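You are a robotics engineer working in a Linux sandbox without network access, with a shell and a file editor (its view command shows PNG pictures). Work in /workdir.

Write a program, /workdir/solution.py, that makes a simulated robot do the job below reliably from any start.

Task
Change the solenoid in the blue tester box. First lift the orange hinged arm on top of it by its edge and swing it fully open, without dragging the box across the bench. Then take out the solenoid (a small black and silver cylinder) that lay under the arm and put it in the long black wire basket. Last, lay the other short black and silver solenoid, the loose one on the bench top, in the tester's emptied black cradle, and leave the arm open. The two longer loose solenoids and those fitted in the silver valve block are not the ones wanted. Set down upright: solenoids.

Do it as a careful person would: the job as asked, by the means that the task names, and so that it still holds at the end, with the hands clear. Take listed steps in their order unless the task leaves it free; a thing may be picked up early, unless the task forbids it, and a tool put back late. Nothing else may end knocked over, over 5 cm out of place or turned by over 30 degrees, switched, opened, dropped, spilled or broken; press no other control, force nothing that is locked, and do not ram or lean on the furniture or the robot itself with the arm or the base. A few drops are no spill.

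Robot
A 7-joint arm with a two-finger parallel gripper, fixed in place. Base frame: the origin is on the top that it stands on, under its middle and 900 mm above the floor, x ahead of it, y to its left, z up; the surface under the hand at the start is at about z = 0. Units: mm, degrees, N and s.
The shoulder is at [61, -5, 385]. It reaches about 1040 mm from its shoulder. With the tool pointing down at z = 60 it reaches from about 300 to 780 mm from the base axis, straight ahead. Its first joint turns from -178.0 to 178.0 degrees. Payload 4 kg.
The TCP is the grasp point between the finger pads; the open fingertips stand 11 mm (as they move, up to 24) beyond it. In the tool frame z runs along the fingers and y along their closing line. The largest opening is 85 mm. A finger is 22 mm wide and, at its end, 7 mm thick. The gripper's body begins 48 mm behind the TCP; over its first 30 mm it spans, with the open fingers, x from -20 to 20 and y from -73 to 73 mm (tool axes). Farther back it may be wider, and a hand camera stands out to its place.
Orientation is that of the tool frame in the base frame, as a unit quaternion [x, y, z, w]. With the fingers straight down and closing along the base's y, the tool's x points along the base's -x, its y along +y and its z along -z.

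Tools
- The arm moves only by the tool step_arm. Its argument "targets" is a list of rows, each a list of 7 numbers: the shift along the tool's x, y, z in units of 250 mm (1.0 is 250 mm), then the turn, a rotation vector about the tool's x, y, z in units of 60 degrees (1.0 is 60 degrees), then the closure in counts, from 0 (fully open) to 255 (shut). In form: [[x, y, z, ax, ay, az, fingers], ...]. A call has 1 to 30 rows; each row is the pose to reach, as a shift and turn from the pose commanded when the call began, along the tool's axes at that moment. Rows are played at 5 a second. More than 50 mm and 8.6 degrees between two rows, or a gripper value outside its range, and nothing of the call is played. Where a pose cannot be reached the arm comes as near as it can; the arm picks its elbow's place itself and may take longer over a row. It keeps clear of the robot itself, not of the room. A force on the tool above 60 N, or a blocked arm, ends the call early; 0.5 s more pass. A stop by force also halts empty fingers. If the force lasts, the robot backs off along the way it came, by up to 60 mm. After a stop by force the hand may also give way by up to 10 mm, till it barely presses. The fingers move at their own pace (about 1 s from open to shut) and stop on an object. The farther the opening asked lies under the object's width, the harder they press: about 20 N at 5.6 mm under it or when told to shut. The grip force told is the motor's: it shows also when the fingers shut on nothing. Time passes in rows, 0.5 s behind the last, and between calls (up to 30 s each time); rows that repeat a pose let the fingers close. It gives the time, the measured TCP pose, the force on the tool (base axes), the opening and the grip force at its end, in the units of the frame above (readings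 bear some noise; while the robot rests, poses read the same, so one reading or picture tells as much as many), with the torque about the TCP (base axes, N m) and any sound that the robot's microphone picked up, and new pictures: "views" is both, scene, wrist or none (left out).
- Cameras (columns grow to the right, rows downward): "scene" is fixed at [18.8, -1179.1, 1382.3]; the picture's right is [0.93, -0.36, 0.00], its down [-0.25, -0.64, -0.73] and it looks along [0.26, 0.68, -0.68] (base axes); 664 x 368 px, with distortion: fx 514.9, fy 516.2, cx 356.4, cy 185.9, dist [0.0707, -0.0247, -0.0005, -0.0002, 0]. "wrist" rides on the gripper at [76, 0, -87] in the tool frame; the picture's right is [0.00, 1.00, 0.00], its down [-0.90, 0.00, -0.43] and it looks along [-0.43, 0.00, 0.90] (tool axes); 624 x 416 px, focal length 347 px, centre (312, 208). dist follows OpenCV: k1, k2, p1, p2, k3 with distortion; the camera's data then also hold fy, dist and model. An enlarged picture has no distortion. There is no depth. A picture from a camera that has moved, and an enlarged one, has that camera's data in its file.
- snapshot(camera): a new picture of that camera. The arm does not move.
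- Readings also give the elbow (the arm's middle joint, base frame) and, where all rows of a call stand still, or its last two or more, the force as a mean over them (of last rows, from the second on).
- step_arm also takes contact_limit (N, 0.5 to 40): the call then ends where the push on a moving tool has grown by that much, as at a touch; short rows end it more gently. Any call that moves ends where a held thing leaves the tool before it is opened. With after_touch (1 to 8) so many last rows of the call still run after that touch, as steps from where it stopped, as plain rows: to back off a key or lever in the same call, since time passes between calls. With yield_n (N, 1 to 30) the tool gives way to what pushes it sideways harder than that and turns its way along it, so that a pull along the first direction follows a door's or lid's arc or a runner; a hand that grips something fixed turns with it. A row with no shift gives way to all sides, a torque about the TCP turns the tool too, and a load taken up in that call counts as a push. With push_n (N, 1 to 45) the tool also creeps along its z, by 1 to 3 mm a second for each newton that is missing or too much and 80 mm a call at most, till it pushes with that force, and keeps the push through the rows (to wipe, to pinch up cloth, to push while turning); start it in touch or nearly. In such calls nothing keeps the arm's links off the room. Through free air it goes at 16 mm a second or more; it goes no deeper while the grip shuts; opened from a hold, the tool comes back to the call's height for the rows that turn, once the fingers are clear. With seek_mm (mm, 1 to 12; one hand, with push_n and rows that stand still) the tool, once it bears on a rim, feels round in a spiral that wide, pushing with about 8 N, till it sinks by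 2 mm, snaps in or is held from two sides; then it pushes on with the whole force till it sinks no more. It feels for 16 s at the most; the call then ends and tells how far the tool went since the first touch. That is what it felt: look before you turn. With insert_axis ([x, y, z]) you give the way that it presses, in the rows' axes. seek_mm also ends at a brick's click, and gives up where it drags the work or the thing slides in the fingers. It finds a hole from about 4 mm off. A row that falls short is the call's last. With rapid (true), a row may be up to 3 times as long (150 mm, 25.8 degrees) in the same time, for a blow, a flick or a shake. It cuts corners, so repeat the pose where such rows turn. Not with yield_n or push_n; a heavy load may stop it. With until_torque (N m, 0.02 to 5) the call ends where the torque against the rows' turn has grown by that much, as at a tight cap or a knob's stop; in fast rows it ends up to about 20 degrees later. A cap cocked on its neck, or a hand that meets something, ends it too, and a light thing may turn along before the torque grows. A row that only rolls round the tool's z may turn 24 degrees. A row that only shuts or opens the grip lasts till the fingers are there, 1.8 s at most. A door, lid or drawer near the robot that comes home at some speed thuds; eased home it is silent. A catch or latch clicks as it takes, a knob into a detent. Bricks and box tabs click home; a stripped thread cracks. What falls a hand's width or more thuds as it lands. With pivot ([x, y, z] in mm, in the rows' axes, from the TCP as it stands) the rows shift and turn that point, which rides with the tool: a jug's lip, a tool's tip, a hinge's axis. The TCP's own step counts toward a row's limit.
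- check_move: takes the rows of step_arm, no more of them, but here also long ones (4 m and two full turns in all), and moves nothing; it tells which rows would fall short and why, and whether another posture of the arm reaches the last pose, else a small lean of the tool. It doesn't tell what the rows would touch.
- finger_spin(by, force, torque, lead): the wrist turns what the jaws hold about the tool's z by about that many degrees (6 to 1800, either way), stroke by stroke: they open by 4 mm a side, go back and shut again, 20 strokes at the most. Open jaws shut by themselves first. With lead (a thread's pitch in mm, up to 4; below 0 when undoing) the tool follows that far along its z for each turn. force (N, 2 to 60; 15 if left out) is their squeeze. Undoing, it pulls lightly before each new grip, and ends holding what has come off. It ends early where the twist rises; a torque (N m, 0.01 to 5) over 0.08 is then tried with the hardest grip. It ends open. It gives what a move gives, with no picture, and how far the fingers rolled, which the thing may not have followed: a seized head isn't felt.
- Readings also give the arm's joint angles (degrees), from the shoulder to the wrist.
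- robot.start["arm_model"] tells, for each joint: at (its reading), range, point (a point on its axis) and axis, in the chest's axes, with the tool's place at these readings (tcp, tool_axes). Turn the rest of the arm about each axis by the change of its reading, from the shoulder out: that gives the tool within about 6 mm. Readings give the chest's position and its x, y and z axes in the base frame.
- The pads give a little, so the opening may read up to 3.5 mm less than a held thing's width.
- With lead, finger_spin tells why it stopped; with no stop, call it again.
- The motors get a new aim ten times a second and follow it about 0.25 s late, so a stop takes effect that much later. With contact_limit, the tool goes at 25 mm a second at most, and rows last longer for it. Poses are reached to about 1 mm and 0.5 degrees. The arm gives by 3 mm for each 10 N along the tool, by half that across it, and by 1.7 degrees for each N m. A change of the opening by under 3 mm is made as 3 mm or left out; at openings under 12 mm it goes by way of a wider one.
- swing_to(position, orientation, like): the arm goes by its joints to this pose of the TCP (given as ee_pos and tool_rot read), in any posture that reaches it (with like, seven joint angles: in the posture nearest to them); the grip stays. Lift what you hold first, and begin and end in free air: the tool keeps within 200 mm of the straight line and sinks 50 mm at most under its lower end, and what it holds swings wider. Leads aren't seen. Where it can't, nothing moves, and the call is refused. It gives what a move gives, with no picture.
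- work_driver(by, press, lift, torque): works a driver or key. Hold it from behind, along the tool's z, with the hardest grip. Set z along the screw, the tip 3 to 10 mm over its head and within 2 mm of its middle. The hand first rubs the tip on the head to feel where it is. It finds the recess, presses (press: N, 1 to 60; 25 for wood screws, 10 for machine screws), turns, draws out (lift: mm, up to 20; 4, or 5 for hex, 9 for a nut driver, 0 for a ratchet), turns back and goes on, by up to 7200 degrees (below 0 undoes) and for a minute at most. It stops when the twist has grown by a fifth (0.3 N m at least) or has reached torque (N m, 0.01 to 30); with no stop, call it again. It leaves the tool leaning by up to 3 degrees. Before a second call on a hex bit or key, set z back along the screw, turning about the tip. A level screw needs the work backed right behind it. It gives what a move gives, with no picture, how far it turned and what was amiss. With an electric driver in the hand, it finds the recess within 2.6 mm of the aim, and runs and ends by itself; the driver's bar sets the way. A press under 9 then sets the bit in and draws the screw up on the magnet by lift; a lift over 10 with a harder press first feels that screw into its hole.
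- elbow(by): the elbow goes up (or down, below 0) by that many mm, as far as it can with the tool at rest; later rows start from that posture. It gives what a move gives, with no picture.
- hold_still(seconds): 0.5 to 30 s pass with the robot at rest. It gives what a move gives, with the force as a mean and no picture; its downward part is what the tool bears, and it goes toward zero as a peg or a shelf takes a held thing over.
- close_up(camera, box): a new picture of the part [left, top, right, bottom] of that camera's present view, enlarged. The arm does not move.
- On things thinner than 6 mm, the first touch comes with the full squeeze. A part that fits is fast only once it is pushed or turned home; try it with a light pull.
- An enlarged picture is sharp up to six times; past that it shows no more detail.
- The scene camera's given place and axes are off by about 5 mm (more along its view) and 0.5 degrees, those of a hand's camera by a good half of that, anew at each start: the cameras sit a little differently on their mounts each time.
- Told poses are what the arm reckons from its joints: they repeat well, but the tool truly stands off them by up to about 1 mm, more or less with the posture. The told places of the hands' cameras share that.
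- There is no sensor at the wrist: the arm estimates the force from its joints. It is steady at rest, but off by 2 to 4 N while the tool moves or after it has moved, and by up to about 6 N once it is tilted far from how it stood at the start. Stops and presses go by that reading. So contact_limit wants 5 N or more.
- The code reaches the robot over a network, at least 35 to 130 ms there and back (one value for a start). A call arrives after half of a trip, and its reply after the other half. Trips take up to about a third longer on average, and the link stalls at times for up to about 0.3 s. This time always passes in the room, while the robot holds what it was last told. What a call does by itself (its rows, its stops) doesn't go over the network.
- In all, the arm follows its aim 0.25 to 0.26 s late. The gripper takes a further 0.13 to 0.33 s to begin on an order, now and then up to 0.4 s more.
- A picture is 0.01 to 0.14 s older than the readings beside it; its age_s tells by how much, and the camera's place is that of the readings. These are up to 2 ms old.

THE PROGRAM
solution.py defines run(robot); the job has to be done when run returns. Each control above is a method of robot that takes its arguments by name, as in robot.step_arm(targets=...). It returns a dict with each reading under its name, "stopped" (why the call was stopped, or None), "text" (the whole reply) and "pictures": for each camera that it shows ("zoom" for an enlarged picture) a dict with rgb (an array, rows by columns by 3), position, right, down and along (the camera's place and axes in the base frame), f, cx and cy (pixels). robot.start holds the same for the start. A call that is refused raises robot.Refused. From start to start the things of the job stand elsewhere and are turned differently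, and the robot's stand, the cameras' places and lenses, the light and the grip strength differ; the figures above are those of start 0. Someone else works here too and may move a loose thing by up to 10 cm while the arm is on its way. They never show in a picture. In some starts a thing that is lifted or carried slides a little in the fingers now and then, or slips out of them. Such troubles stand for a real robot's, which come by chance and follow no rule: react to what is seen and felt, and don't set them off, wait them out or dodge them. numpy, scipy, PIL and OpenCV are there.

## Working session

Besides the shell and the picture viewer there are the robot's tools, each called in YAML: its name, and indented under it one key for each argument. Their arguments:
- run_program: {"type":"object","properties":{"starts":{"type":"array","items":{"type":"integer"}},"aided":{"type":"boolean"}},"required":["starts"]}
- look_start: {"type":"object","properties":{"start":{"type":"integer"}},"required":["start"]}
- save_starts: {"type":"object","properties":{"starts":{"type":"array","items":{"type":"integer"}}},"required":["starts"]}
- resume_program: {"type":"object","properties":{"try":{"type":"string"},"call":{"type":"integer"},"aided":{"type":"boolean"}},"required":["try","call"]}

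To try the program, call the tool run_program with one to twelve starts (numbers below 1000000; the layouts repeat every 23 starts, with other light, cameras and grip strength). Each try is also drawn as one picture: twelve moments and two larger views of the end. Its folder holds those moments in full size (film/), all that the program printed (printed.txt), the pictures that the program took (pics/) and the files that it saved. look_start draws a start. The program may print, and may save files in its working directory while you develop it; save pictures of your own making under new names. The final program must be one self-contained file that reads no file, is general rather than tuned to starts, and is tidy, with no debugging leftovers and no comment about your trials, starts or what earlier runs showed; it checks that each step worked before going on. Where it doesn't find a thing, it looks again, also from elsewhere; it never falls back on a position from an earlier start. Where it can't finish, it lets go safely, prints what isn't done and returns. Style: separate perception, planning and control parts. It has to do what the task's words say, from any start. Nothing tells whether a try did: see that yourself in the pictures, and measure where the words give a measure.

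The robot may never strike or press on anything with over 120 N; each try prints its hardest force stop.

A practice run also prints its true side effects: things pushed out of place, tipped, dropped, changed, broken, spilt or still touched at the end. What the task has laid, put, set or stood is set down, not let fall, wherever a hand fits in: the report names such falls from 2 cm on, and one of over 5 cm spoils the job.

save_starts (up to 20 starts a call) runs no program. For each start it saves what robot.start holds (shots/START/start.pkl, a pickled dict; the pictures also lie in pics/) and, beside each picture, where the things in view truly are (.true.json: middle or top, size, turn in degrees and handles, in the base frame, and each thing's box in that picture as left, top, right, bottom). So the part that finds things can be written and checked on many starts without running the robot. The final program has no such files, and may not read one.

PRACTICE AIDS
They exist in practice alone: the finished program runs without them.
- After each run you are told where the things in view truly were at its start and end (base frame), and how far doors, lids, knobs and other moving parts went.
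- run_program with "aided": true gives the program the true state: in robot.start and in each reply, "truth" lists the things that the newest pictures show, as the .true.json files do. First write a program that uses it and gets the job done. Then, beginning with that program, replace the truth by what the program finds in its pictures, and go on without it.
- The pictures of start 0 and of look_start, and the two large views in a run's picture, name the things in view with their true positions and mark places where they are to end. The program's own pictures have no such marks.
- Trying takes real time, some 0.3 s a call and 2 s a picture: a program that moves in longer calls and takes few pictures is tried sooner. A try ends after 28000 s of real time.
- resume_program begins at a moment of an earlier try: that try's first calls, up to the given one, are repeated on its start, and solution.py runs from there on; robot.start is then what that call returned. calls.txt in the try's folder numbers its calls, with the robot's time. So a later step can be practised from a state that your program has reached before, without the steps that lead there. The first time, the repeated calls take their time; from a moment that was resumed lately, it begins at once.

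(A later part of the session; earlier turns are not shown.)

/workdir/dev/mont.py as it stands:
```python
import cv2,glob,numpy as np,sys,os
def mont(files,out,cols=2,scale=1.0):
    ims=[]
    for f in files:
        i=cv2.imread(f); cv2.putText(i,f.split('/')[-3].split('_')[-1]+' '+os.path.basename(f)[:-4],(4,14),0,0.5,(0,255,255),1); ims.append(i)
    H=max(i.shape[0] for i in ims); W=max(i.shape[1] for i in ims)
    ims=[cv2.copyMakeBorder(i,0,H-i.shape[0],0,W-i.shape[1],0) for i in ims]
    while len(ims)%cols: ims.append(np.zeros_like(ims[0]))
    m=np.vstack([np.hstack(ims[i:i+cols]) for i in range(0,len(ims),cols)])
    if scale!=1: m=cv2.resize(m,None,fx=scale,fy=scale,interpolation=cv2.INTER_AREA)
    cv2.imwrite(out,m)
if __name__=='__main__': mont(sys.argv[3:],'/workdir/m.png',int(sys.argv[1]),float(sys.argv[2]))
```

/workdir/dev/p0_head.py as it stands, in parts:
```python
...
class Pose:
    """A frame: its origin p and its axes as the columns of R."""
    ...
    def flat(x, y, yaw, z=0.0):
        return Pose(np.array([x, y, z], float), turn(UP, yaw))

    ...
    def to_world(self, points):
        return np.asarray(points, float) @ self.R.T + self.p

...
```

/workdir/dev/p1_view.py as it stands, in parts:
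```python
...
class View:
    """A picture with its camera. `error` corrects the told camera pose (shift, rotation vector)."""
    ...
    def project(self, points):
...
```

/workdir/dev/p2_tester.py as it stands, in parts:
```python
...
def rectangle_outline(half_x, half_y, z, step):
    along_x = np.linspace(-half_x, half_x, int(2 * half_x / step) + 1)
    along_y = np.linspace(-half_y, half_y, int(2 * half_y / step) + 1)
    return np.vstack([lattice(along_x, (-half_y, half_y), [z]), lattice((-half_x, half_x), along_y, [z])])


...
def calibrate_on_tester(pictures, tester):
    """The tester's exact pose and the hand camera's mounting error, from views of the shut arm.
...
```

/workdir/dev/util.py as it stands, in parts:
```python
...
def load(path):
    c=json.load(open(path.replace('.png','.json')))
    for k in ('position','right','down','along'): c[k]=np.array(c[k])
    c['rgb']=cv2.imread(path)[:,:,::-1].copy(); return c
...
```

```bash
cd /workdir; ls; ls dev runs; cat dev/p0_head.py dev/p1_view.py dev/p2_tester.py
```

```text
dev
m.png
m2.png
m_scene0.png
m_scene1.png
m_scene2.png
m_scene3.png
m_wrist0.png
m_wrist1.png
m_wrist2.png
m_wrist3.png
pics
runs
shots
solution.py
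start0
summ.py
summ2.py
dev:
e1.py
e2.py
e3.py
e4.py
e5.py
e6.py
kin0.py
lib0.py
mont.py
p0_head.py
p1_view.py
p2_tester.py
t1.py
util.py

runs:
003_start4
004_start4
005_start4
006_start7
007_start1
007_start2
007_start3
007_start4
008_start1
008_start2
008_start3
008_start4
009_start21
009_start22
009_start6
009_start8
"""Change the solenoid in the blue tester box.

The file has five parts: geometry and part shapes, perception, planning, control, and the job.
Units are mm, degrees and N, in the robot's base frame unless a name says otherwise.
"""
import itertools
from dataclasses import dataclass, replace

import cv2
import numpy as np
from scipy.optimize import least_squares
from scipy.spatial.transform import Rotation

# ======================================================================================
# Geometry and part shapes
# ======================================================================================

UP = np.array([0.0, 0.0, 1.0])


def unit(vector):
    vector = np.asarray(vector, float)
    return vector / np.linalg.norm(vector)


def heading(degrees):
    return np.array([np.cos(np.radians(degrees)), np.sin(np.radians(degrees)), 0.0])


def azimuth(vector):
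    return np.degrees(np.arctan2(vector[1], vector[0]))


def wrap(degrees, period=360.0):
    return (degrees + period / 2) % period - period / 2


def turn(axis, degrees):
    return Rotation.from_rotvec(unit(axis) * degrees, degrees=True).as_matrix()


def pointing_down(yaw):
    """Tool orientation with the fingers straight down and the tool's x along this heading."""
    return np.column_stack([heading(yaw), heading(yaw - 90), -UP])


def lattice(*axes):
    return np.stack(np.meshgrid(*axes, indexing="ij"), -1).reshape(-1, len(axes)).astype(float)


@dataclass(frozen=True)
class Pose:
    """A frame: its origin p and its axes as the columns of R."""
    p: np.ndarray
    R: np.ndarray

    @staticmethod
    def flat(x, y, yaw, z=0.0):
        return Pose(np.array([x, y, z], float), turn(UP, yaw))

    @property
    def yaw(self):
        return azimuth(self.R[:, 0])

    def to_world(self, points):
        return np.asarray(points, float) @ self.R.T + self.p

    def to_local(self, points):
        return (np.asarray(points, float) - self.p) @ self.R

    def __mul__(self, other):
        return Pose(self.to_world(other.p), self.R @ other.R)

    def inverse(self):
        return Pose(-self.p @ self.R, self.R.T)

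    def moved(self, shift):
        return Pose(self.p + shift, self.R)

    def at_height(self, z):
        return Pose(np.array([self.p[0], self.p[1], z]), self.R)


class Tester:
    """Origin on the bench under the cradle's middle, x along the hinge, y towards the hinge."""
    HALF_LENGTH, HALF_DEPTH, TOP = 110.0, 80.0, 75.0
    CRADLE_FLOOR, CRADLE_HALF_LENGTH, CRADLE_HALF_GAP, RAIL_TOP = 79.0, 48.0, 15.0, 88.0
    HINGE = np.array([0.0, 65.0, 113.0])
    ARM_HALF_WIDTH, ARM_LENGTH, ARM_HALF_THICKNESS, ARM_OPEN = 45.0, 78.0, 3.0, 106.0

    @classmethod
    def arm_points(cls, points, angle):
        """Points of the arm (across, out from the hinge, above its mid-plane) at an opening angle."""
        return (np.asarray(points, float) * [1, -1, 1]) @ turn([-1, 0, 0], angle).T + cls.HINGE


# ======================================================================================
# Perception
# ======================================================================================

class View:
    """A picture with its camera. `error` corrects the told camera pose (shift, rotation vector)."""

    def __init__(self, picture, error=np.zeros(6), hand=None):
        self.picture, self.hand = picture, hand
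        self.rgb = picture["rgb"]
        told = np.column_stack([picture["right"], picture["down"], picture["along"]])
        self.camera = (Pose(np.array(picture["position"], float), told)
                       * Pose(error[:3], Rotation.from_rotvec(error[3:], degrees=True).as_matrix()))
        self.focal = np.array([picture["f"], picture.get("fy", picture["f"])])
        self.centre = np.array([picture["cx"], picture["cy"]]) - 0.5
        self.distortion = np.array(picture.get("dist", np.zeros(5)), float)
        self.size = np.array(self.rgb.shape[1::-1])

    def project(self, points):
        local = self.camera.to_local(points)
        xy = np.clip(local[..., :2] / np.maximum(local[..., 2:], 1.0), -1.3, 1.3)
        if self.distortion.any():
            k1, k2, p1, p2, k3 = self.distortion
            x, y = xy[..., 0], xy[..., 1]
            r2 = x * x + y * y
            gain = 1 + r2 * (k1 + r2 * (k2 + r2 * k3))
            xy = np.stack([x * gain + 2 * p1 * x * y + p2 * (r2 + 2 * x * x),
                           y * gain + p1 * (r2 + 2 * y * y) + 2 * p2 * x * y], -1)
        return xy * self.focal + self.centre

    def on_level(self, pixel, z):
        """Where the ray through a pixel meets the level plane at height z."""
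        xy = ((np.asarray(pixel, float) - self.centre) / self.focal).reshape(1, 1, 2)
        ray = self.camera.R @ np.append(cv2.undistortPoints(xy, np.eye(3), self.distortion).ravel(), 1.0)
        return self.camera.p + ray * (z - self.camera.p[2]) / min(ray[2], -1e-3)

    def pixels_per_mm(self, point):
        return self.focal[0] / max(self.camera.to_local(point)[2], 1.0)

    def free_mask(self):
        """1 where the picture shows the room, 0 where the robot's own hand may be in the way."""
        mask = np.ones(self.rgb.shape[:2], np.uint8)
        for corners in self.hand or ():
            if self.camera.to_local(corners)[:, 2].min() > 10:
                cv2.fillConvexPoly(mask, cv2.convexHull(self.project(corners).astype(np.int32)), 0)
        return mask.astype(np.float32)

    def grey(self):
        return self.rgb.astype(np.float32).mean(2)


def sample(image, pixels, outside=0.0):
    """Interpolated image values at pixel positions of any shape."""
    flat = np.asarray(pixels, np.float32).reshape(-1, 2)
    count = len(flat)
    padded = np.zeros((-(-count // 1024) * 1024, 2), np.float32)
    padded[:count] = flat
    values = cv2.remap(image, padded.reshape(-1, 1024, 2), None, cv2.INTER_LINEAR,
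                       borderMode=cv2.BORDER_CONSTANT, borderValue=(outside,) * 4)
    return values.reshape((-1,) + image.shape[2:])[:count].reshape(np.shape(pixels)[:-1] + image.shape[2:])


def blur(image, sigma):
    return cv2.GaussianBlur(image, (0, 0), max(sigma, 0.3))


def ramp(value, low, high):
    return np.clip((value - low) / (high - low), 0, 1).astype(np.float32)


def place_flat(points, poses):
    """Model points (n, 3) carried to each of the level poses (m, [x, y, yaw]): (m, n, 3)."""
    cos, sin = np.cos(np.radians(poses[:, 2:3])), np.sin(np.radians(poses[:, 2:3]))
    x, y, z = points.T
    return np.stack([poses[:, :1] + cos * x - sin * y, poses[:, 1:2] + sin * x + cos * y,
                     np.broadcast_to(z, (len(poses), len(z)))], -1)


def climb(score, start, steps, rounds):
    """Pattern search for the highest score; `score` takes a batch of parameter rows."""
    best, steps = np.array(start, float), np.array(steps, float)
    moves = lattice(*[(0, -1, 1)] * len(best))
    for _ in range(rounds):
        for _ in range(8):
            scores = score(best + moves * steps)
            choice = int(np.argmax(scores))
            if choice == 0:
                break
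            best = best + moves[choice] * steps
        steps = steps / 2
    return best, float(scores.max())


# ---- the tester -----------------------------------------------------------------------

def orange_map(view):
    red, green, blue = blur(view.rgb.astype(np.float32), 0.7).transpose(2, 0, 1)
    return (ramp((red - blue) / (red + blue + 20), 0.22, 0.36) * ramp((red - green) / (red + green + 20), 0.10, 0.18)
            * ramp((green - blue) / (red + 20), 0.04, 0.10))


def blue_map(view):
    red, _, blue = blur(view.rgb.astype(np.float32), 1.0).transpose(2, 0, 1)
    return ramp((blue - red) / (blue + red + 20), 0.06, 0.14)


def rectangle_outline(half_x, half_y, z, step):
    along_x = np.linspace(-half_x, half_x, int(2 * half_x / step) + 1)
    along_y = np.linspace(-half_y, half_y, int(2 * half_y / step) + 1)
    return np.vstack([lattice(along_x, (-half_y, half_y), [z]), lattice((-half_x, half_x), along_y, [z])])


def find_tester(view):
    """Rough pose of the tester, as a shut orange plate on a blue box; None if it is not seen."""
    orange, blue = orange_map(view), blue_map(view)
    painted = np.maximum(orange, blue)
    plate = Tester.arm_points(lattice(np.linspace(-40, 40, 7), np.linspace(8, 73, 6), [3]), 0)
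    rim = rectangle_outline(Tester.HALF_LENGTH - 7, Tester.HALF_DEPTH - 7, Tester.TOP, 12)
    beyond = [rectangle_outline(Tester.HALF_LENGTH + 10, Tester.HALF_DEPTH + 10, z, 12) for z in (0, Tester.TOP)]

    def score(poses):
        seen = lambda image, points: sample(image, view.project(place_flat(points, poses)))
        spill = np.minimum(seen(blue, beyond[0]), seen(blue, beyond[1])).mean(1)
        return (seen(orange, plate).mean(1) + seen(painted, rim).mean(1) + seen(blue, rim).mean(1)) / 3 - spill

    best, best_score = None, 0.62
    count, _, stats, middles = cv2.connectedComponentsWithStats((orange > 0.5).astype(np.uint8))
    for index in range(1, count):
        middle = view.on_level(middles[index], Tester.HINGE[2])
        if not 1200 < stats[index, cv2.CC_STAT_AREA] / view.pixels_per_mm(middle) ** 2 < 14000:
            continue
        guesses = np.array([[*(middle - plate[:, 1].mean() * heading(yaw + 90))[:2], yaw] for yaw in range(0, 360, 5)])
        found, value = climb(score, guesses[np.argmax(score(guesses))], (4, 4, 3), 3)
        if value > best_score:
            best, best_score = Pose.flat(*found), value
    return best


def arm_edges(view, tester, angle):
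    """The side and free edges of the orange arm that form its outline in a view: (start, end) pairs."""
    eye = tester.to_local(view.camera.p)
    half, length, thick = Tester.ARM_HALF_WIDTH, Tester.ARM_LENGTH, Tester.ARM_HALF_THICKNESS
    edges = []
    for start, end, outward in (((-half, 14), (-half, length - 4), (-1, 0)), ((half, 14), (half, length - 4), (1, 0)),
                                ((-half + 4, length), (-16, length), (0, 1)), ((16, length), (half - 4, length), (0, 1))):
        origin, tip = Tester.arm_points([(*start, 0), (*np.add(start, outward), 0)], angle)
        level = -thick if (eye - origin) @ (tip - origin) > 0 else thick
        edges.append(Tester.arm_points([(*start, level), (*end, level)], angle))
    return edges


def trace_arm(view, tester, reach):
    """Pixels on the outline of the shut arm, sought within `reach` mm of where it is expected."""
    red, _, blue = blur(view.rgb.astype(np.float32), 0.8).transpose(2, 0, 1)
    warmth, orange = red - blue, orange_map(view)
    middle = view.project(tester.to_world(Tester.arm_points([0, Tester.ARM_LENGTH / 2, 0], 0)))
    scale = view.pixels_per_mm(tester.to_world(Tester.HINGE))
    offsets = np.arange(-reach * scale, reach * scale, 0.25)
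    traced = []
    for edge in arm_edges(view, tester, 0):
        ends = view.project(tester.to_world(edge))
        normal = unit([ends[1, 1] - ends[0, 1], ends[0, 0] - ends[1, 0]])
        normal *= np.sign(normal @ (ends[0] - middle))
        pixels = []
        for foot in np.linspace(*ends, 14):
            line = foot + offsets[:, None] * normal
            inside = np.flatnonzero(sample(orange, line) > 0.5)
            if not len(inside) or not 16 <= inside[-1] < len(offsets) - 16:
                continue
            near = slice(inside[-1] - 16, inside[-1] + 17)
            profile = sample(warmth, line[near], np.nan)
            if np.isfinite(profile).all():
                pixels.append(line[near][np.flatnonzero(profile >= (profile[:6].mean() + profile[-6:].mean()) / 2)[-1]])
        if len(pixels) >= 5:
            traced.append((edge, np.array(pixels)))
    return traced


def calibrate_on_tester(pictures, tester):
    """The tester's exact pose and the hand camera's mounting error, from views of the shut arm.

    Returns (pose, error, mean misfit in mm)."""
    state = np.array([*tester.p[:2], tester.yaw, 0, 0, 0, 0, 0, 0])
    expected_error = np.array([3, 3, 5, 0.35, 0.35, 0.35])
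    misfit = np.inf
    for reach in (12, 5, 3):
        traces = [trace_arm(View(picture, state[3:]), Pose.flat(*state[:3]), reach) for picture in pictures]
        if sum(len(trace) >= 3 for trace in traces) < 2:
            return tester, np.zeros(6), np.inf

        def residuals(values):
            pose, gaps = Pose.flat(*values[:3]), []
            for picture, trace in zip(pictures, traces):
                view = View(picture, values[3:])
                for edge, pixels in trace:
                    start, end = view.project(pose.to_world(edge))
                    gaps.append((pixels - start) @ unit([end[1] - start[1], start[0] - end[0]])
                                / view.pixels_per_mm(pose.to_world(edge[0])))
            return np.concatenate(gaps + [values[3:] / expected_error * 0.8])

        fit = least_squares(residuals, state, loss="soft_l1", f_scale=0.4)
        state, misfit = fit.x, float(np.abs(fit.fun[:-6]).mean())
    return Pose.flat(*state[:3]), state[3:], misfit


def arm_angle(view, tester):
    """The arm's opening angle that best explains the orange in a view, and how well (0 to 1)."""
    orange = orange_map(view) > 0.5
    free = view.free_mask() > 0
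    slab = lambda margin, angle: tester.to_world(Tester.arm_points(lattice(
        (-Tester.ARM_HALF_WIDTH - margin, Tester.ARM_HALF_WIDTH + margin), (3, Tester.ARM_LENGTH + margin), (-3, 3)), angle))

    def outline(points):
        mask = np.zeros(orange.shape, np.uint8)
        cv2.fillConvexPoly(mask, cv2.convexHull(np.round(view.project(points)).astype(np.int32)), 1)
        return (mask > 0) & free

    orange &= outline(np.vstack([slab(10, angle) for angle in range(-10, 120, 10)]))
    angles = np.arange(-9.0, Tester.ARM_OPEN + 4)
    overlaps = [(mask & orange).sum() / max((mask | orange).sum(), 1) for mask in (outline(slab(0, a)) for a in angles)]
    return float(angles[np.argmax(overlaps)]), float(max(overlaps))
```

```bash
cd /workdir; cat dev/lib0.py dev/kin0.py dev/e6.py dev/util.py dev/t1.py
```

```text
import numpy as np, json, pickle
from scipy.spatial.transform import Rotation as Rot, Slerp
import cv2
CAM=np.array([76.,0,-87.])
def unit(v): v=np.asarray(v,float); return v/np.linalg.norm(v)
def frame(z,x):
    z=unit(z); x=np.asarray(x,float); x=unit(x-z*(x@z)); return np.column_stack([x,np.cross(z,x),z])
def hd(a): a=np.radians(a); return np.array([np.cos(a),np.sin(a),0.])
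class Arm:
    def __init__(s,robot):
        s.r=robot; s.last=robot.start; s.grip=0; s.sync(); s.T={}; s.note(robot.start); s.n=0
    def note(s,o):
        for t in o.get('truth',[]) or []: s.T[t['name']]=t
    def sync(s):
        s.p=np.array(s.last['ee_pos'],float); s.R=Rot.from_quat(s.last['tool_rot']).as_matrix()
    def rows(s,poses,grip):
        out=[]
        for p,R in poses:
            out.append([*map(float,s.R.T@(p-s.p)/250),*map(float,Rot.from_matrix(s.R.T@R).as_rotvec(degrees=True)/60),int(grip)])
        return out
    def play(s,poses,grip=None,views='none',**kw):
        if grip is not None: s.grip=grip
        for i in range(0,len(poses),30):
            ch=poses[i:i+30]
            o=s.r.step_arm(targets=s.rows(ch,s.grip),views=views if i+30>=len(poses) else 'none',**kw)
            s.last=o; s.note(o)
            if o['stopped']:
                print('STOP',o['stopped'][:70]); s.sync()
                if 'left the tool' not in o['stopped'] and 'contact_limit' not in kw: raise SystemExit
                return o
            s.p,s.R=ch[-1]
            e=np.linalg.norm(np.array(o['ee_pos'])-s.p)
            if e>4: print('short',e,o['force'],o['joint angles']); raise SystemExit
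        return o
    def line(s,p,R,mm=45,deg=8,p0=None,R0=None):
        p=np.asarray(p,float); p0=s.p if p0 is None else p0; R0=s.R if R0 is None else R0
        rv=Rot.from_matrix(R0.T@R).as_rotvec()
        n=max(1,int(np.ceil(max(np.linalg.norm(p-p0)/mm,np.degrees(np.linalg.norm(rv))/deg))))
        return [(p0+(p-p0)*k/n,R0@Rot.from_rotvec(rv*k/n).as_matrix()) for k in range(1,n+1)]
    def go(s,p,R=None,mm=45,deg=8,hold=0,**kw):
        R=s.R if R is None else R
        L=s.line(p,R,mm,deg); return s.play(L+[L[-1]]*hold,**kw)
    def look(s,target,along,dist,up,**kw):
        along=unit(along); right=unit(np.cross(along,up)); down=np.cross(along,right)
        C=np.column_stack([right,down,along]); Ct=np.column_stack([[0,1,0],[-.9025,0,-.4308],[-.4308,0,.9025]])
        R=Rot.from_matrix(C@Ct.T).as_matrix()
        return s.go(np.asarray(target)-along*dist-R@CAM,R,hold=1,views='wrist',**kw)
def proj(c,P):
    d=np.atleast_2d(P)-c['position']; z=d@c['along']
    return np.stack([c['cx']+c['f']*(d@c['right'])/z,c['cy']+c['f']*(d@c['down'])/z],-1)
def zoom(robot,c,P,w):
    u,v=proj(c,P)[0]
    return robot.close_up(camera='wrist',box=[int(max(0,u-w)),int(max(0,v-w*2/3)),int(min(624,u+w)),int(min(416,v+w*2/3))])
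class Kin:
    def __init__(s,start):
        m=start['arm_model']; s.q0=np.array(m['at']); s.lim=np.array(m['range'])
        o=np.array(start['chest position']); A=np.array(start['chest axes']).T
        s.pt=np.array(m['point'])@A.T+o; s.ax=np.array(m['axis'])@A.T; s.ax/=np.linalg.norm(s.ax,axis=1)[:,None]
        s.tcp=A@np.array(m['tcp'])+o; s.R0=Rot.from_matrix(A@np.array(m['tool_axes']).T).as_matrix()
    def fk(s,q):
        Rs=Rot.from_rotvec(s.ax*np.radians(np.asarray(q)-s.q0)[:,None]).as_matrix()
        R=np.eye(3); t=np.zeros(3); P=np.empty((7,3)); W=np.empty((7,3))
        for i in range(7):
            P[i]=R@s.pt[i]+t; W[i]=R@s.ax[i]
            t=t+R@(s.pt[i]-Rs[i]@s.pt[i]); R=R@Rs[i]
        return R@s.tcp+t,R@s.R0,P,W
    def ik(s,p,R,q,it=60,margin=3,null=0.15):
        q=np.array(q,float); lo=s.lim[:,0]+margin; hi=s.lim[:,1]-margin
        for k in range(it):
            pp,RR,P,W=s.fk(q)
            e=np.r_[(p-pp)/300,Rot.from_matrix(R@RR.T).as_rotvec()]
            if np.linalg.norm(e)<3e-4 and k>8: break
            J=np.vstack([np.cross(W,pp-P).T/300,W.T])
            Ji=J.T@np.linalg.inv(J@J.T+1e-3*np.eye(6))
            d=Ji@e
            if k<it//2:
                g=np.zeros(7); g[2]=-np.radians(q[2])*null; d+=g-Ji@(J@g)
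            d*=min(1,0.4/max(np.abs(d).max(),1e-9))
            q=np.clip(q+np.degrees(d),lo,hi)
        return q,np.linalg.norm(e)*300
    def solve(s,p,R):
        w=p-R[:,2]*309.5; az=np.degrees(np.arctan2(w[1],w[0]-60)); best=None
        for q7 in (0,110,-110):
            q,e=s.ik(p,R,[az,25,0,85,0,70,q7])
            if best is None or e<best[1]-0.5: best=(q,e)
        return best
def swing(a,K,p,R,views='none'):
    q,e=K.solve(np.asarray(p,float),R); pass
    o=a.r.swing_to(position=list(map(float,p)),orientation=list(map(float,Rot.from_matrix(R).as_quat())),like=list(map(float,q)))
    a.last=o; a.sync(); print(o['joint angles'],o['ee_pos'],o['time_s']); return o
CT=np.column_stack([[0,1,0],[-.9025,0,-.4308],[-.4308,0,.9025]])
def campose(target,along,dist,up):
    along=unit(along); right=unit(np.cross(along,up)); down=np.cross(along,right)
    R=Rot.from_matrix(np.column_stack([right,down,along])@CT.T).as_matrix()
    return np.asarray(target)-along*dist-R@CAM,R
def szoom(robot,cs,P,w):
    p=proj(cs,P)[0]; h=w*368/664
    x=np.clip(p[0],w,664-w); y=np.clip(p[1],h,368-h)
    return robot.close_up(camera='scene',box=[int(x-w),int(y-h),int(x+w),int(y+h)])
Z=np.array([0,0,1.])
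def ext(g): return 11+np.sqrt(57.15**2-(37-(85-g)/2)**2)-43.6
def cnt(g): return int(np.clip(round((85.3-g)/0.335),0,255))
def open_arm(a,K):
    T=a.T; c=np.array(T['tester cradle']['top']); yaw=T['tester cradle']['yaw']; u=hd(yaw); v=hd(yaw+90); g=40
    hinge=c*[1,1,0]+v*65+Z*113+u*30
    def pose(al,th,d=11,gap=0):
        al,th=np.radians([al,th])
        z=np.sin(th)*v-np.cos(th)*Z; n=np.cos(th)*v+np.sin(th)*Z
        E=hinge-78*(np.cos(al)*v-np.sin(al)*Z)-3*(np.sin(al)*v+np.cos(al)*Z)
        R=rot(n,22*np.sign(np.cross(z,-u)@n))@frame(z,u)
        return E+z*d-R[:,2]*ext(g)+n*(g/2-gap),R
    p,R=pose(0,30,-40,3); swing(a,K,p+Z*60,R)
    a.go(*pose(0,30,-20,3),grip=cnt(g),hold=4); a.go(*pose(0,30,11,3),mm=8,hold=1)
    th=lambda al: np.interp(al,[0,40,106],[30,30,-5])
    L=[pose(al,th(al)) for al in np.linspace(0,103,27)]
    print(a.last['joint angles']); a.play(L+L[-1:]*2); print(a.last['joint angles']); a.go(a.p+Z*70); a.go(c+Z*180-v*20,frame(-Z,u))
    return c,u,v
def rot(ax,d): return Rot.from_rotvec(unit(ax)*d,degrees=True).as_matrix()
def wzoom(a,P,w):
    c=dict(position=a.p+a.R@CAM,right=a.R@CT[:,0],down=a.R@CT[:,1],along=a.R@CT[:,2],f=346.6,cx=312,cy=208)
    u,v=proj(c,P)[0]; h=w*2/3; u=np.clip(u,w,624-w); v=np.clip(v,h,416-h)
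    return a.r.close_up(camera='wrist',box=[int(u-w),int(v-h),int(u+w),int(v+h)])
def run(robot):
    a=Arm(robot); T=a.T; K=Kin(robot.start); log=[]
    def rec(tag,o):
        a.note(o); log.append(dict(tag=tag,pics=o['pictures'],pos=a.last['ee_pos'],rot=a.last['tool_rot'],grip=a.last['grip_width'],T=dict(T)))
    c=np.array(T['tester cradle']['top']); yaw=T['tester cradle']['yaw']; u=hd(yaw); v=hd(yaw+90)
    P=c+v*26+Z*37; rad=np.degrees(np.arctan2(P[1],P[0]-60))
    q,e=K.solve(P-v*80+Z*230,frame(-Z,hd(rad-80)))
    o=robot.swing_to(position=list(map(float,P-v*80+Z*230)),orientation=list(map(float,Rot.from_matrix(frame(-Z,hd(rad-80))).as_quat())),like=list(map(float,q))); a.last=o; a.sync()
    for d,h,off in ((-80,110,40),(0,220,20),(80,110,40)):
        x=hd(rad+d); a.go(P+Z*h-x*off,frame(-Z,x),hold=1); rec('cal',wzoom(a,P,346.6*105/(h+87)))
    a.go(P-v*100+Z*230,frame(-Z,hd(rad)))
    B=c*[1,1,0]+u*380+v*120; r=unit((B-[60,0,0])*[1,1,0])
    R=frame(-Z+r*np.tan(np.radians(35)),r)
    o=a.go(np.array([60,0,400])+r*700,R,hold=1,views='both'); rec('bask_over',o)
    if 'mesh basket' in T:
        t=T['mesh basket']; b=np.array(t.get('top',t.get('centre')))*[1,1,0]; x=hd(t['yaw']+90); r=unit((b-[60,0,0])*[1,1,0])
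        if x@r<0: x=-x
        y=np.cross(Z,x); y=y if y@r>0 else -y
        R=frame(-Z+r*np.tan(np.radians(30)),x); p=b-y*70-x*40+Z*290
        w=p-R[:,2]*309.5-[60,0,385]; p=p-r*max(0,np.linalg.norm(w)-715)*1.05
        o=a.go(p,R,hold=1,views='wrist'); rec('bask',o)
        if 'centre' in T['mesh basket']: print(T['mesh basket'])
    s=np.array(T['lock-up solenoid']['centre']); r=unit((s-[60,0,0])*[1,1,0])
    a.go([500,-200,330],frame(-Z,hd(-30)))
    o=a.go(np.array([60,0,300])+hd(-48)*400,frame(-Z+hd(-48)*.3,hd(-48)),hold=1,views='both'); rec('sol_over',o)
    s=np.array(T['lock-up solenoid']['centre']); r=unit((s-[60,0,0])*[1,1,0])
    p=s+Z*130; p=p+r*max(0,290-np.linalg.norm((p-[60,0,0])[:2]))
    o=a.go(p,frame(-Z,r),hold=1,views='wrist'); rec('sol',o)
    s=np.array(T['lock-up solenoid']['centre']); rec('solz',wzoom(a,s,80))
    pickle.dump(log,open('log.pkl','wb'))
import json, cv2, numpy as np
def load(path):
    c=json.load(open(path.replace('.png','.json')))
    for k in ('position','right','down','along'): c[k]=np.array(c[k])
    c['rgb']=cv2.imread(path)[:,:,::-1].copy(); return c
def proj(c,P):
    d=np.atleast_2d(P)-c['position']; z=d@c['along']
    return np.stack([c['cx']+c['f']*(d@c['right'])/z,c['cy']+c['f']*(d@c['down'])/z],-1)
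def ray(c,u,v): return c['along']+c['right']*(u-c['cx'])/c['f']+c['down']*(v-c['cy'])/c['f']
def onz(c,u,v,z):
    r=ray(c,u,v); return c['position']+r*(z-c['position'][2])/r[2]
def hd(a): a=np.radians(a); return np.array([np.cos(a),np.sin(a),0.])
import pickle,json,time,glob
exec(''.join(open(f).read() for f in ('p0_head.py','p1_view.py','p2_tester.py')))
for s in range(40):
    d=pickle.load(open(f'/workdir/shots/{s}/start.pkl','rb'))
    T={t['name']:t for t in json.load(open(f'/workdir/shots/{s}/pics/000_scene.true.json'))['things']}
    out=[]
    for c in ('scene','wrist'):
        t=find_tester(View(d['pictures'][c])); tt=T['solenoid tester']
        out.append(None if t is None else tuple(int(round(x)) for x in (*(t.p-tt['centre'])[:2],wrap(t.yaw-tt['yaw']))))
    print(s,*out,end=' | ')
print()
for f in sorted(glob.glob('/workdir/runs/009*/log.pkl')):
    L=pickle.load(open(f,'rb')); tt=L[0]['T']['solenoid tester']; t0=time.time()
    t,e,m=calibrate_on_tester([l['pics']['zoom'] for l in L if l['tag']=='cal'],Pose.flat(tt['centre'][0]+4,tt['centre'][1]-3,tt['yaw']+3))
    print(f[-20:],tt['centre'],t.p.round(1),round(t.yaw,2),e.round(2),round(m,3),round(time.time()-t0,1))
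```

```bash
cd /workdir; cat dev/e5.py; cat shots/0/pics/000_scene.true.json | python3 -c "
import json,sys
d=json.load(sys.stdin)
for t in d['things']: print(t)
"; nproc; free -g
```

```text
def run(robot):
    a=Arm(robot); T=a.T; K=Kin(robot.start); cs=robot.start['pictures']['scene']
    key=int(round(robot.start['ee_pos'][0]))
    c,u,v=open_arm(a,K)
    N='spare solenoid'
    def pick(depth):
        for _ in range(3):
            s=np.array(T[N]['centre']); y=T[N]['yaw']; ax=hd(y); g=51
            s[2]=T[N]['foot_top_z'][0]+12
            x=hd(y+90)
            if x@s<0: x=-x
            R=frame(-Z,x); p=s+Z*(ext(g)-depth)
            a.go([*p[:2],a.p[2]],R,grip=cnt(g+14)); a.go(p+Z*30); a.go(p,mm=15,hold=1)
            o=a.play([(a.p,a.R)]*3,grip=cnt(g-10))
            o=a.go(p+Z*50,mm=20)
            if o['grip_width']>48: break
            print('SLIP'); a.go(p+Z*90,grip=cnt(70),views='wrist'); print(T[N])
        return R,ax,ext(g)-depth,g
    def put(P,R,ax,off,g,roll=0,pitch=0,h=0):
        D=rot(np.cross(ax,Z),pitch)@rot(ax,roll); R2=D@R
        p=P+Z*(12+h)-R2[:,2]*off
        o=a.go(p,R2,mm=20,hold=1); f=o['force']
        a.play([(a.p,a.R)]*4,grip=cnt(g+12)); o=a.go(P+Z*90,R,views='wrist',mm=15)
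        print('PUT',g,'roll',roll,'pitch',pitch,'h',h,'->',np.array(T[N]['centre'])-P,T[N]['yaw'],T[N]['tilt'])
    P=np.array([440,-350,0.])
    G=pick(5); a.go(a.p+Z*60); a.go(P+Z*200)
    put(P,*G,h=1)
    seqs={
     441:[(9,0,1),(12,0,1),(15,0,1),(18,0,1),(22,0,1),(27,0,1),(33,0,1)],
     494:[(0,0,20),(0,0,30),(0,0,40),(3,0,20),(3,0,30),(3,0,40),(6,0,20),(6,0,30),(6,0,40)],
     543:[(0,25,15),(0,25,22),(0,25,30),(0,25,40),(3,25,15),(3,25,22),(3,25,30),(6,25,15),(6,25,22),(6,25,30)],
     398:[(0,-15,15),(0,-15,22),(0,-15,30),(0,-15,40),(3,-15,15),(3,-15,22),(3,-15,30),(6,-15,15),(6,-15,22),(6,-15,30)]}
    for r,p,h in seqs[key]:
        if T[N]['tilt']>40: break
        G=pick(5); put(P,*G,r,p,h)
{'name': 'probe arm', 'centre': [455.0, 215.0, 115.0], 'handles': [[432.0, 192.0, 133.0]], 'moves': 'turns', 'axis': [-0.71, 0.71, 0.0], 'pivot': [484.0, 244.0, 113.0], 'now': 0.1, 'shut_open': [-9.0, 106.0], 'box': [313, 152, 343, 172]}
{'name': 'spare solenoid', 'centre': [444.0, 192.0, 94.0], 'size': [51.0, 24.0, 31.0], 'yaw': -45.0, 'tilt': 0, 'foot_top_z': [79.0, 110.0], 'box': [319, 168, 334, 175]}
{'name': 'mesh basket', 'top': [802.0, -19.0, 5.0], 'size': [340.0, 82.0], 'yaw': 173.0}
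{'name': 'lock-up solenoid', 'centre': [335.0, -179.0, 16.0], 'size': [54.0, 24.0, 31.0], 'yaw': -96.0, 'tilt': 0, 'foot_top_z': [0.0, 31.0], 'box': [328, 259, 337, 275]}
{'name': 'tester cradle', 'top': [438.0, 198.0, 79.0], 'size': [96.0, 30.0], 'yaw': -45.0}
{'name': 'solenoid tester', 'centre': [438.0, 198.0, 60.0], 'size': [220.0, 160.0, 119.0], 'yaw': -45.0, 'tilt': 0, 'foot_top_z': [0.0, 119.0], 'box': [290, 150, 360, 209]}
{'name': 'solenoid tester plug', 'centre': [617.0, 434.0, 200.0], 'size': [36.0, 40.0, 43.0], 'yaw': -45.0, 'tilt': 90, 'foot_top_z': [180.0, 220.0], 'box': [341, 98, 351, 113]}
{'name': 'bath lid', 'centre': [205.0, 502.0, 205.0], 'size': [276.0, 186.0, 44.0], 'yaw': -45.0, 'tilt': 0, 'foot_top_z': [183.0, 227.0], 'box': [197, 103, 284, 141]}
{'name': 'ultrasonic bath plug', 'centre': [419.0, 632.0, 270.0], 'size': [36.0, 40.0, 43.0], 'yaw': -45.0, 'tilt': 90, 'foot_top_z': [250.0, 290.0], 'box': [277, 67, 288, 82]}
2
               total        used        free      shared  buff/cache   available
Mem:               3           0           3           0           0           3
Swap:              0           0           0
```

View /workdir/start0/pics/000_scene.png

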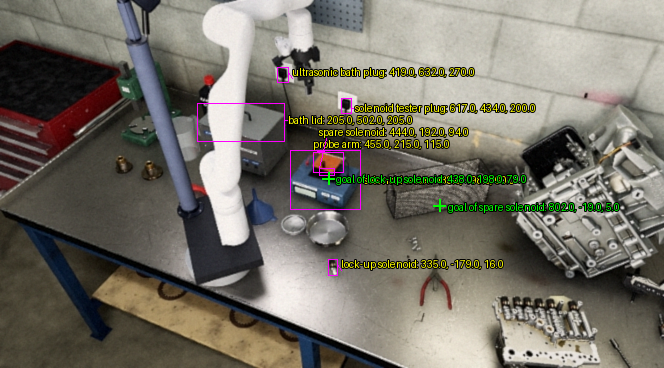

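```bash
cd /workdir; cat > dev/dump.py <<'E'
import pickle,sys,cv2,glob,numpy as np
tag,cam=sys.argv[1:3]
ims=[]
for f in sorted(glob.glob(sys.argv[3] if len(sys.argv)>3 else '/workdir/runs/009*/log.pkl')):
    for l in pickle.load(open(f,'rb')):
        if l['tag']==tag and cam in l['pics']: ims.append(l['pics'][cam]['rgb'][:,:,::-1])
h=max(i.shape[0] for i in ims); w=max(i.shape[1] for i in ims)
ims=[cv2.copyMakeBorder(i,0,h-i.shape[0],0,w-i.shape[1],0) for i in ims]
while len(ims)%2: ims.append(ims[0]*0)
cv2.imwrite('/workdir/m.png',np.vstack([np.hstack(ims[i:i+2]) for i in range(0,len(ims),2)]))
E
python3 dev/dump.py bask wrist
```

```text
(no output)
```

View /workdir/m.png

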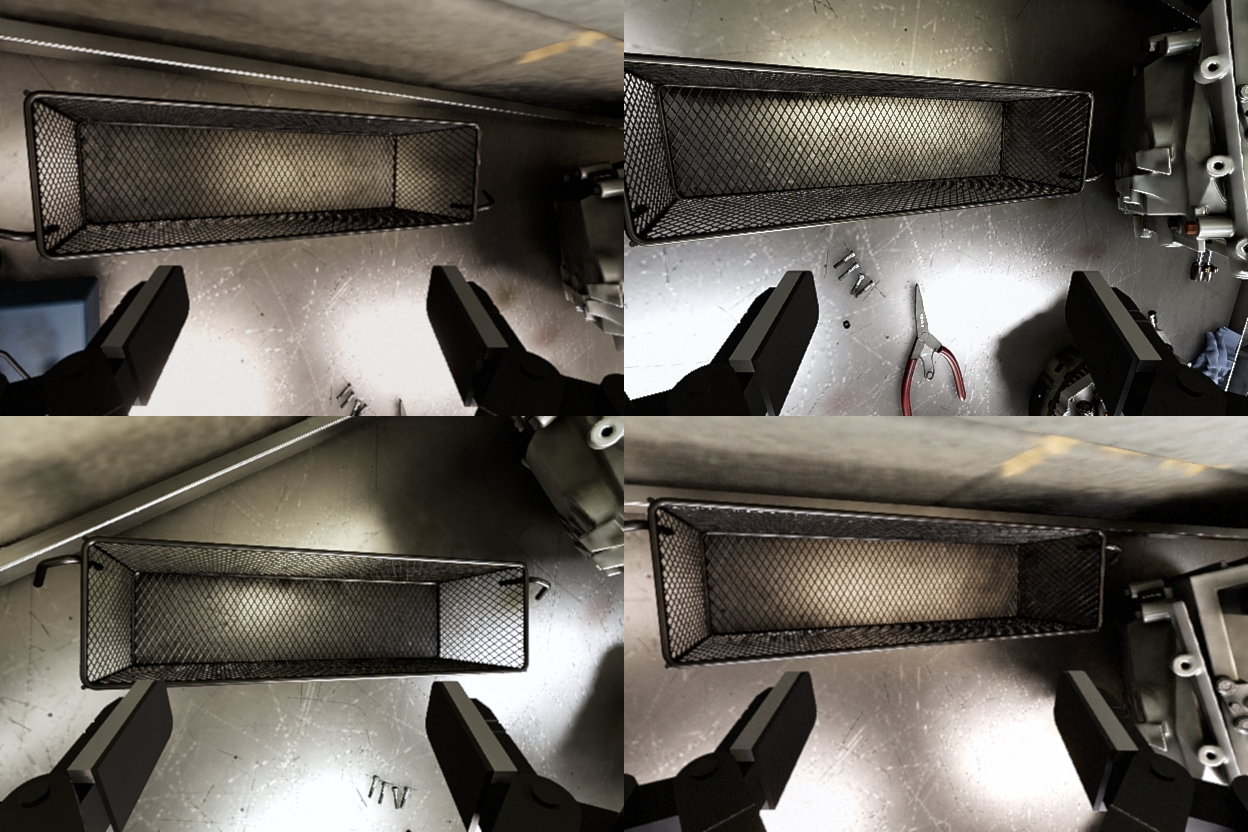

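```bash
cd /workdir/dev; sed -i 's/45.0, 78.0, 3.0, 106.0/45.0, 81.0, 3.0, 106.0/' p2_tester.py
cat > t2.py <<'E'
import pickle,json,time,glob
exec(''.join(open(f).read() for f in ('p0_head.py','p1_view.py','p2_tester.py')))
for f in sorted(glob.glob('/workdir/runs/009*/log.pkl')):
    L=pickle.load(open(f,'rb')); tt=L[0]['T']['solenoid tester']; t0=time.time()
    t,e,m=calibrate_on_tester([l['pics']['zoom'] for l in L if l['tag']=='cal'],Pose.flat(tt['centre'][0]+4,tt['centre'][1]-3,tt['yaw']+3))
    print(f[-20:],tt['centre'],t.p.round(1),round(t.yaw,2),e.round(2),round(m,3),round(time.time()-t0,1))
    l=[l for l in L if l['tag']=='bask'][0]; print(l['T']['mesh basket'])
    v=View(l['pics']['wrist'],e); b=l['T']['mesh basket']; c=b.get('top',b.get('centre'))
    B=Pose.flat(c[0],c[1],b['yaw'])
    im=cv2.resize(v.rgb[:,:,::-1],None,fx=2,fy=2,interpolation=cv2.INTER_CUBIC); im=(255*(im/255.)**.6).astype(np.uint8)
    for hx,hy,z,col in ((181,48,138,(0,0,255)),(175,44,3,(0,255,0))):
        for p in v.project(B.to_world(rectangle_outline(hx,hy,z,12))): cv2.circle(im,tuple(np.round(p*2+.5).astype(int)),1,col,-1)
    cv2.imwrite('/workdir/b_%s.png'%f.split('start')[1].split('/')[0],im[:620])
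E
python3 t2.py; cd ..; python3 dev/mont.py 1 1 b_21.png b_6.png
```

```text
/009_start21/log.pkl [544.0, 21.0, 60.0] [541.3  19.    0. ] -44.83 [ 2.01  0.32 -5.06  0.   -0.25 -0.07] 0.079 0.1
{'name': 'mesh basket', 'centre': [870.0, -45.0, 72.0], 'size': [434.0, 102.0, 145.0], 'yaw': 137.0, 'tilt': 0, 'foot_top_z': [0.0, 145.0]}
/009_start22/log.pkl [370.0, 450.0, 60.0] [369.4 447.2   0. ] 0.14 [-2.41 -0.04 -0.36  0.04  0.1   0.  ] 0.105 0.1
{'name': 'mesh basket', 'centre': [779.0, 474.0, 72.0], 'size': [434.0, 102.0, 145.0], 'yaw': -171.0, 'tilt': 0, 'foot_top_z': [0.0, 145.0]}
s/009_start6/log.pkl [544.0, 21.0, 60.0] [541.5  19.1   0. ] -45.07 [ 3.    1.43  3.03 -0.22  0.3   0.02] 0.124 0.1
{'name': 'mesh basket', 'centre': [916.0, -198.0, 72.0], 'size': [434.0, 102.0, 145.0], 'yaw': -75.0, 'tilt': 0, 'foot_top_z': [0.0, 145.0]}
s/009_start8/log.pkl [509.0, 57.0, 60.0] [507.2  53.3   0. ] -44.64 [-0.26  4.05 -4.38  0.    0.03  0.01] 0.131 0.1
{'name': 'mesh basket', 'centre': [969.0, -99.0, 72.0], 'size': [434.0, 102.0, 145.0], 'yaw': -46.0, 'tilt': 0, 'foot_top_z': [0.0, 145.0]}<string>:23: RuntimeWarning: invalid value encountered in divide
Traceback (most recent call last):
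  File "/workdir/dev/mont.py", line 12, in <module>
    if __name__=='__main__': mont(sys.argv[3:],'/workdir/m.png',int(sys.argv[1]),float(sys.argv[2]))
                             ~~~~^^^^^^^^^^^^^^^^^^^^^^^^^^^^^^^^^^^^^^^^^^^^^^^^^^^^^^^^^^^^^^^^^^^
  File "/workdir/dev/mont.py", line 5, in mont
    i=cv2.imread(f); cv2.putText(i,f.split('/')[-3].split('_')[-1]+' '+os.path.basename(f)[:-4],(4,14),0,0.5,(0,255,255),1); ims.append(i)
                                   ~~~~~~~~~~~~^^^^
IndexError: list index out of range
```

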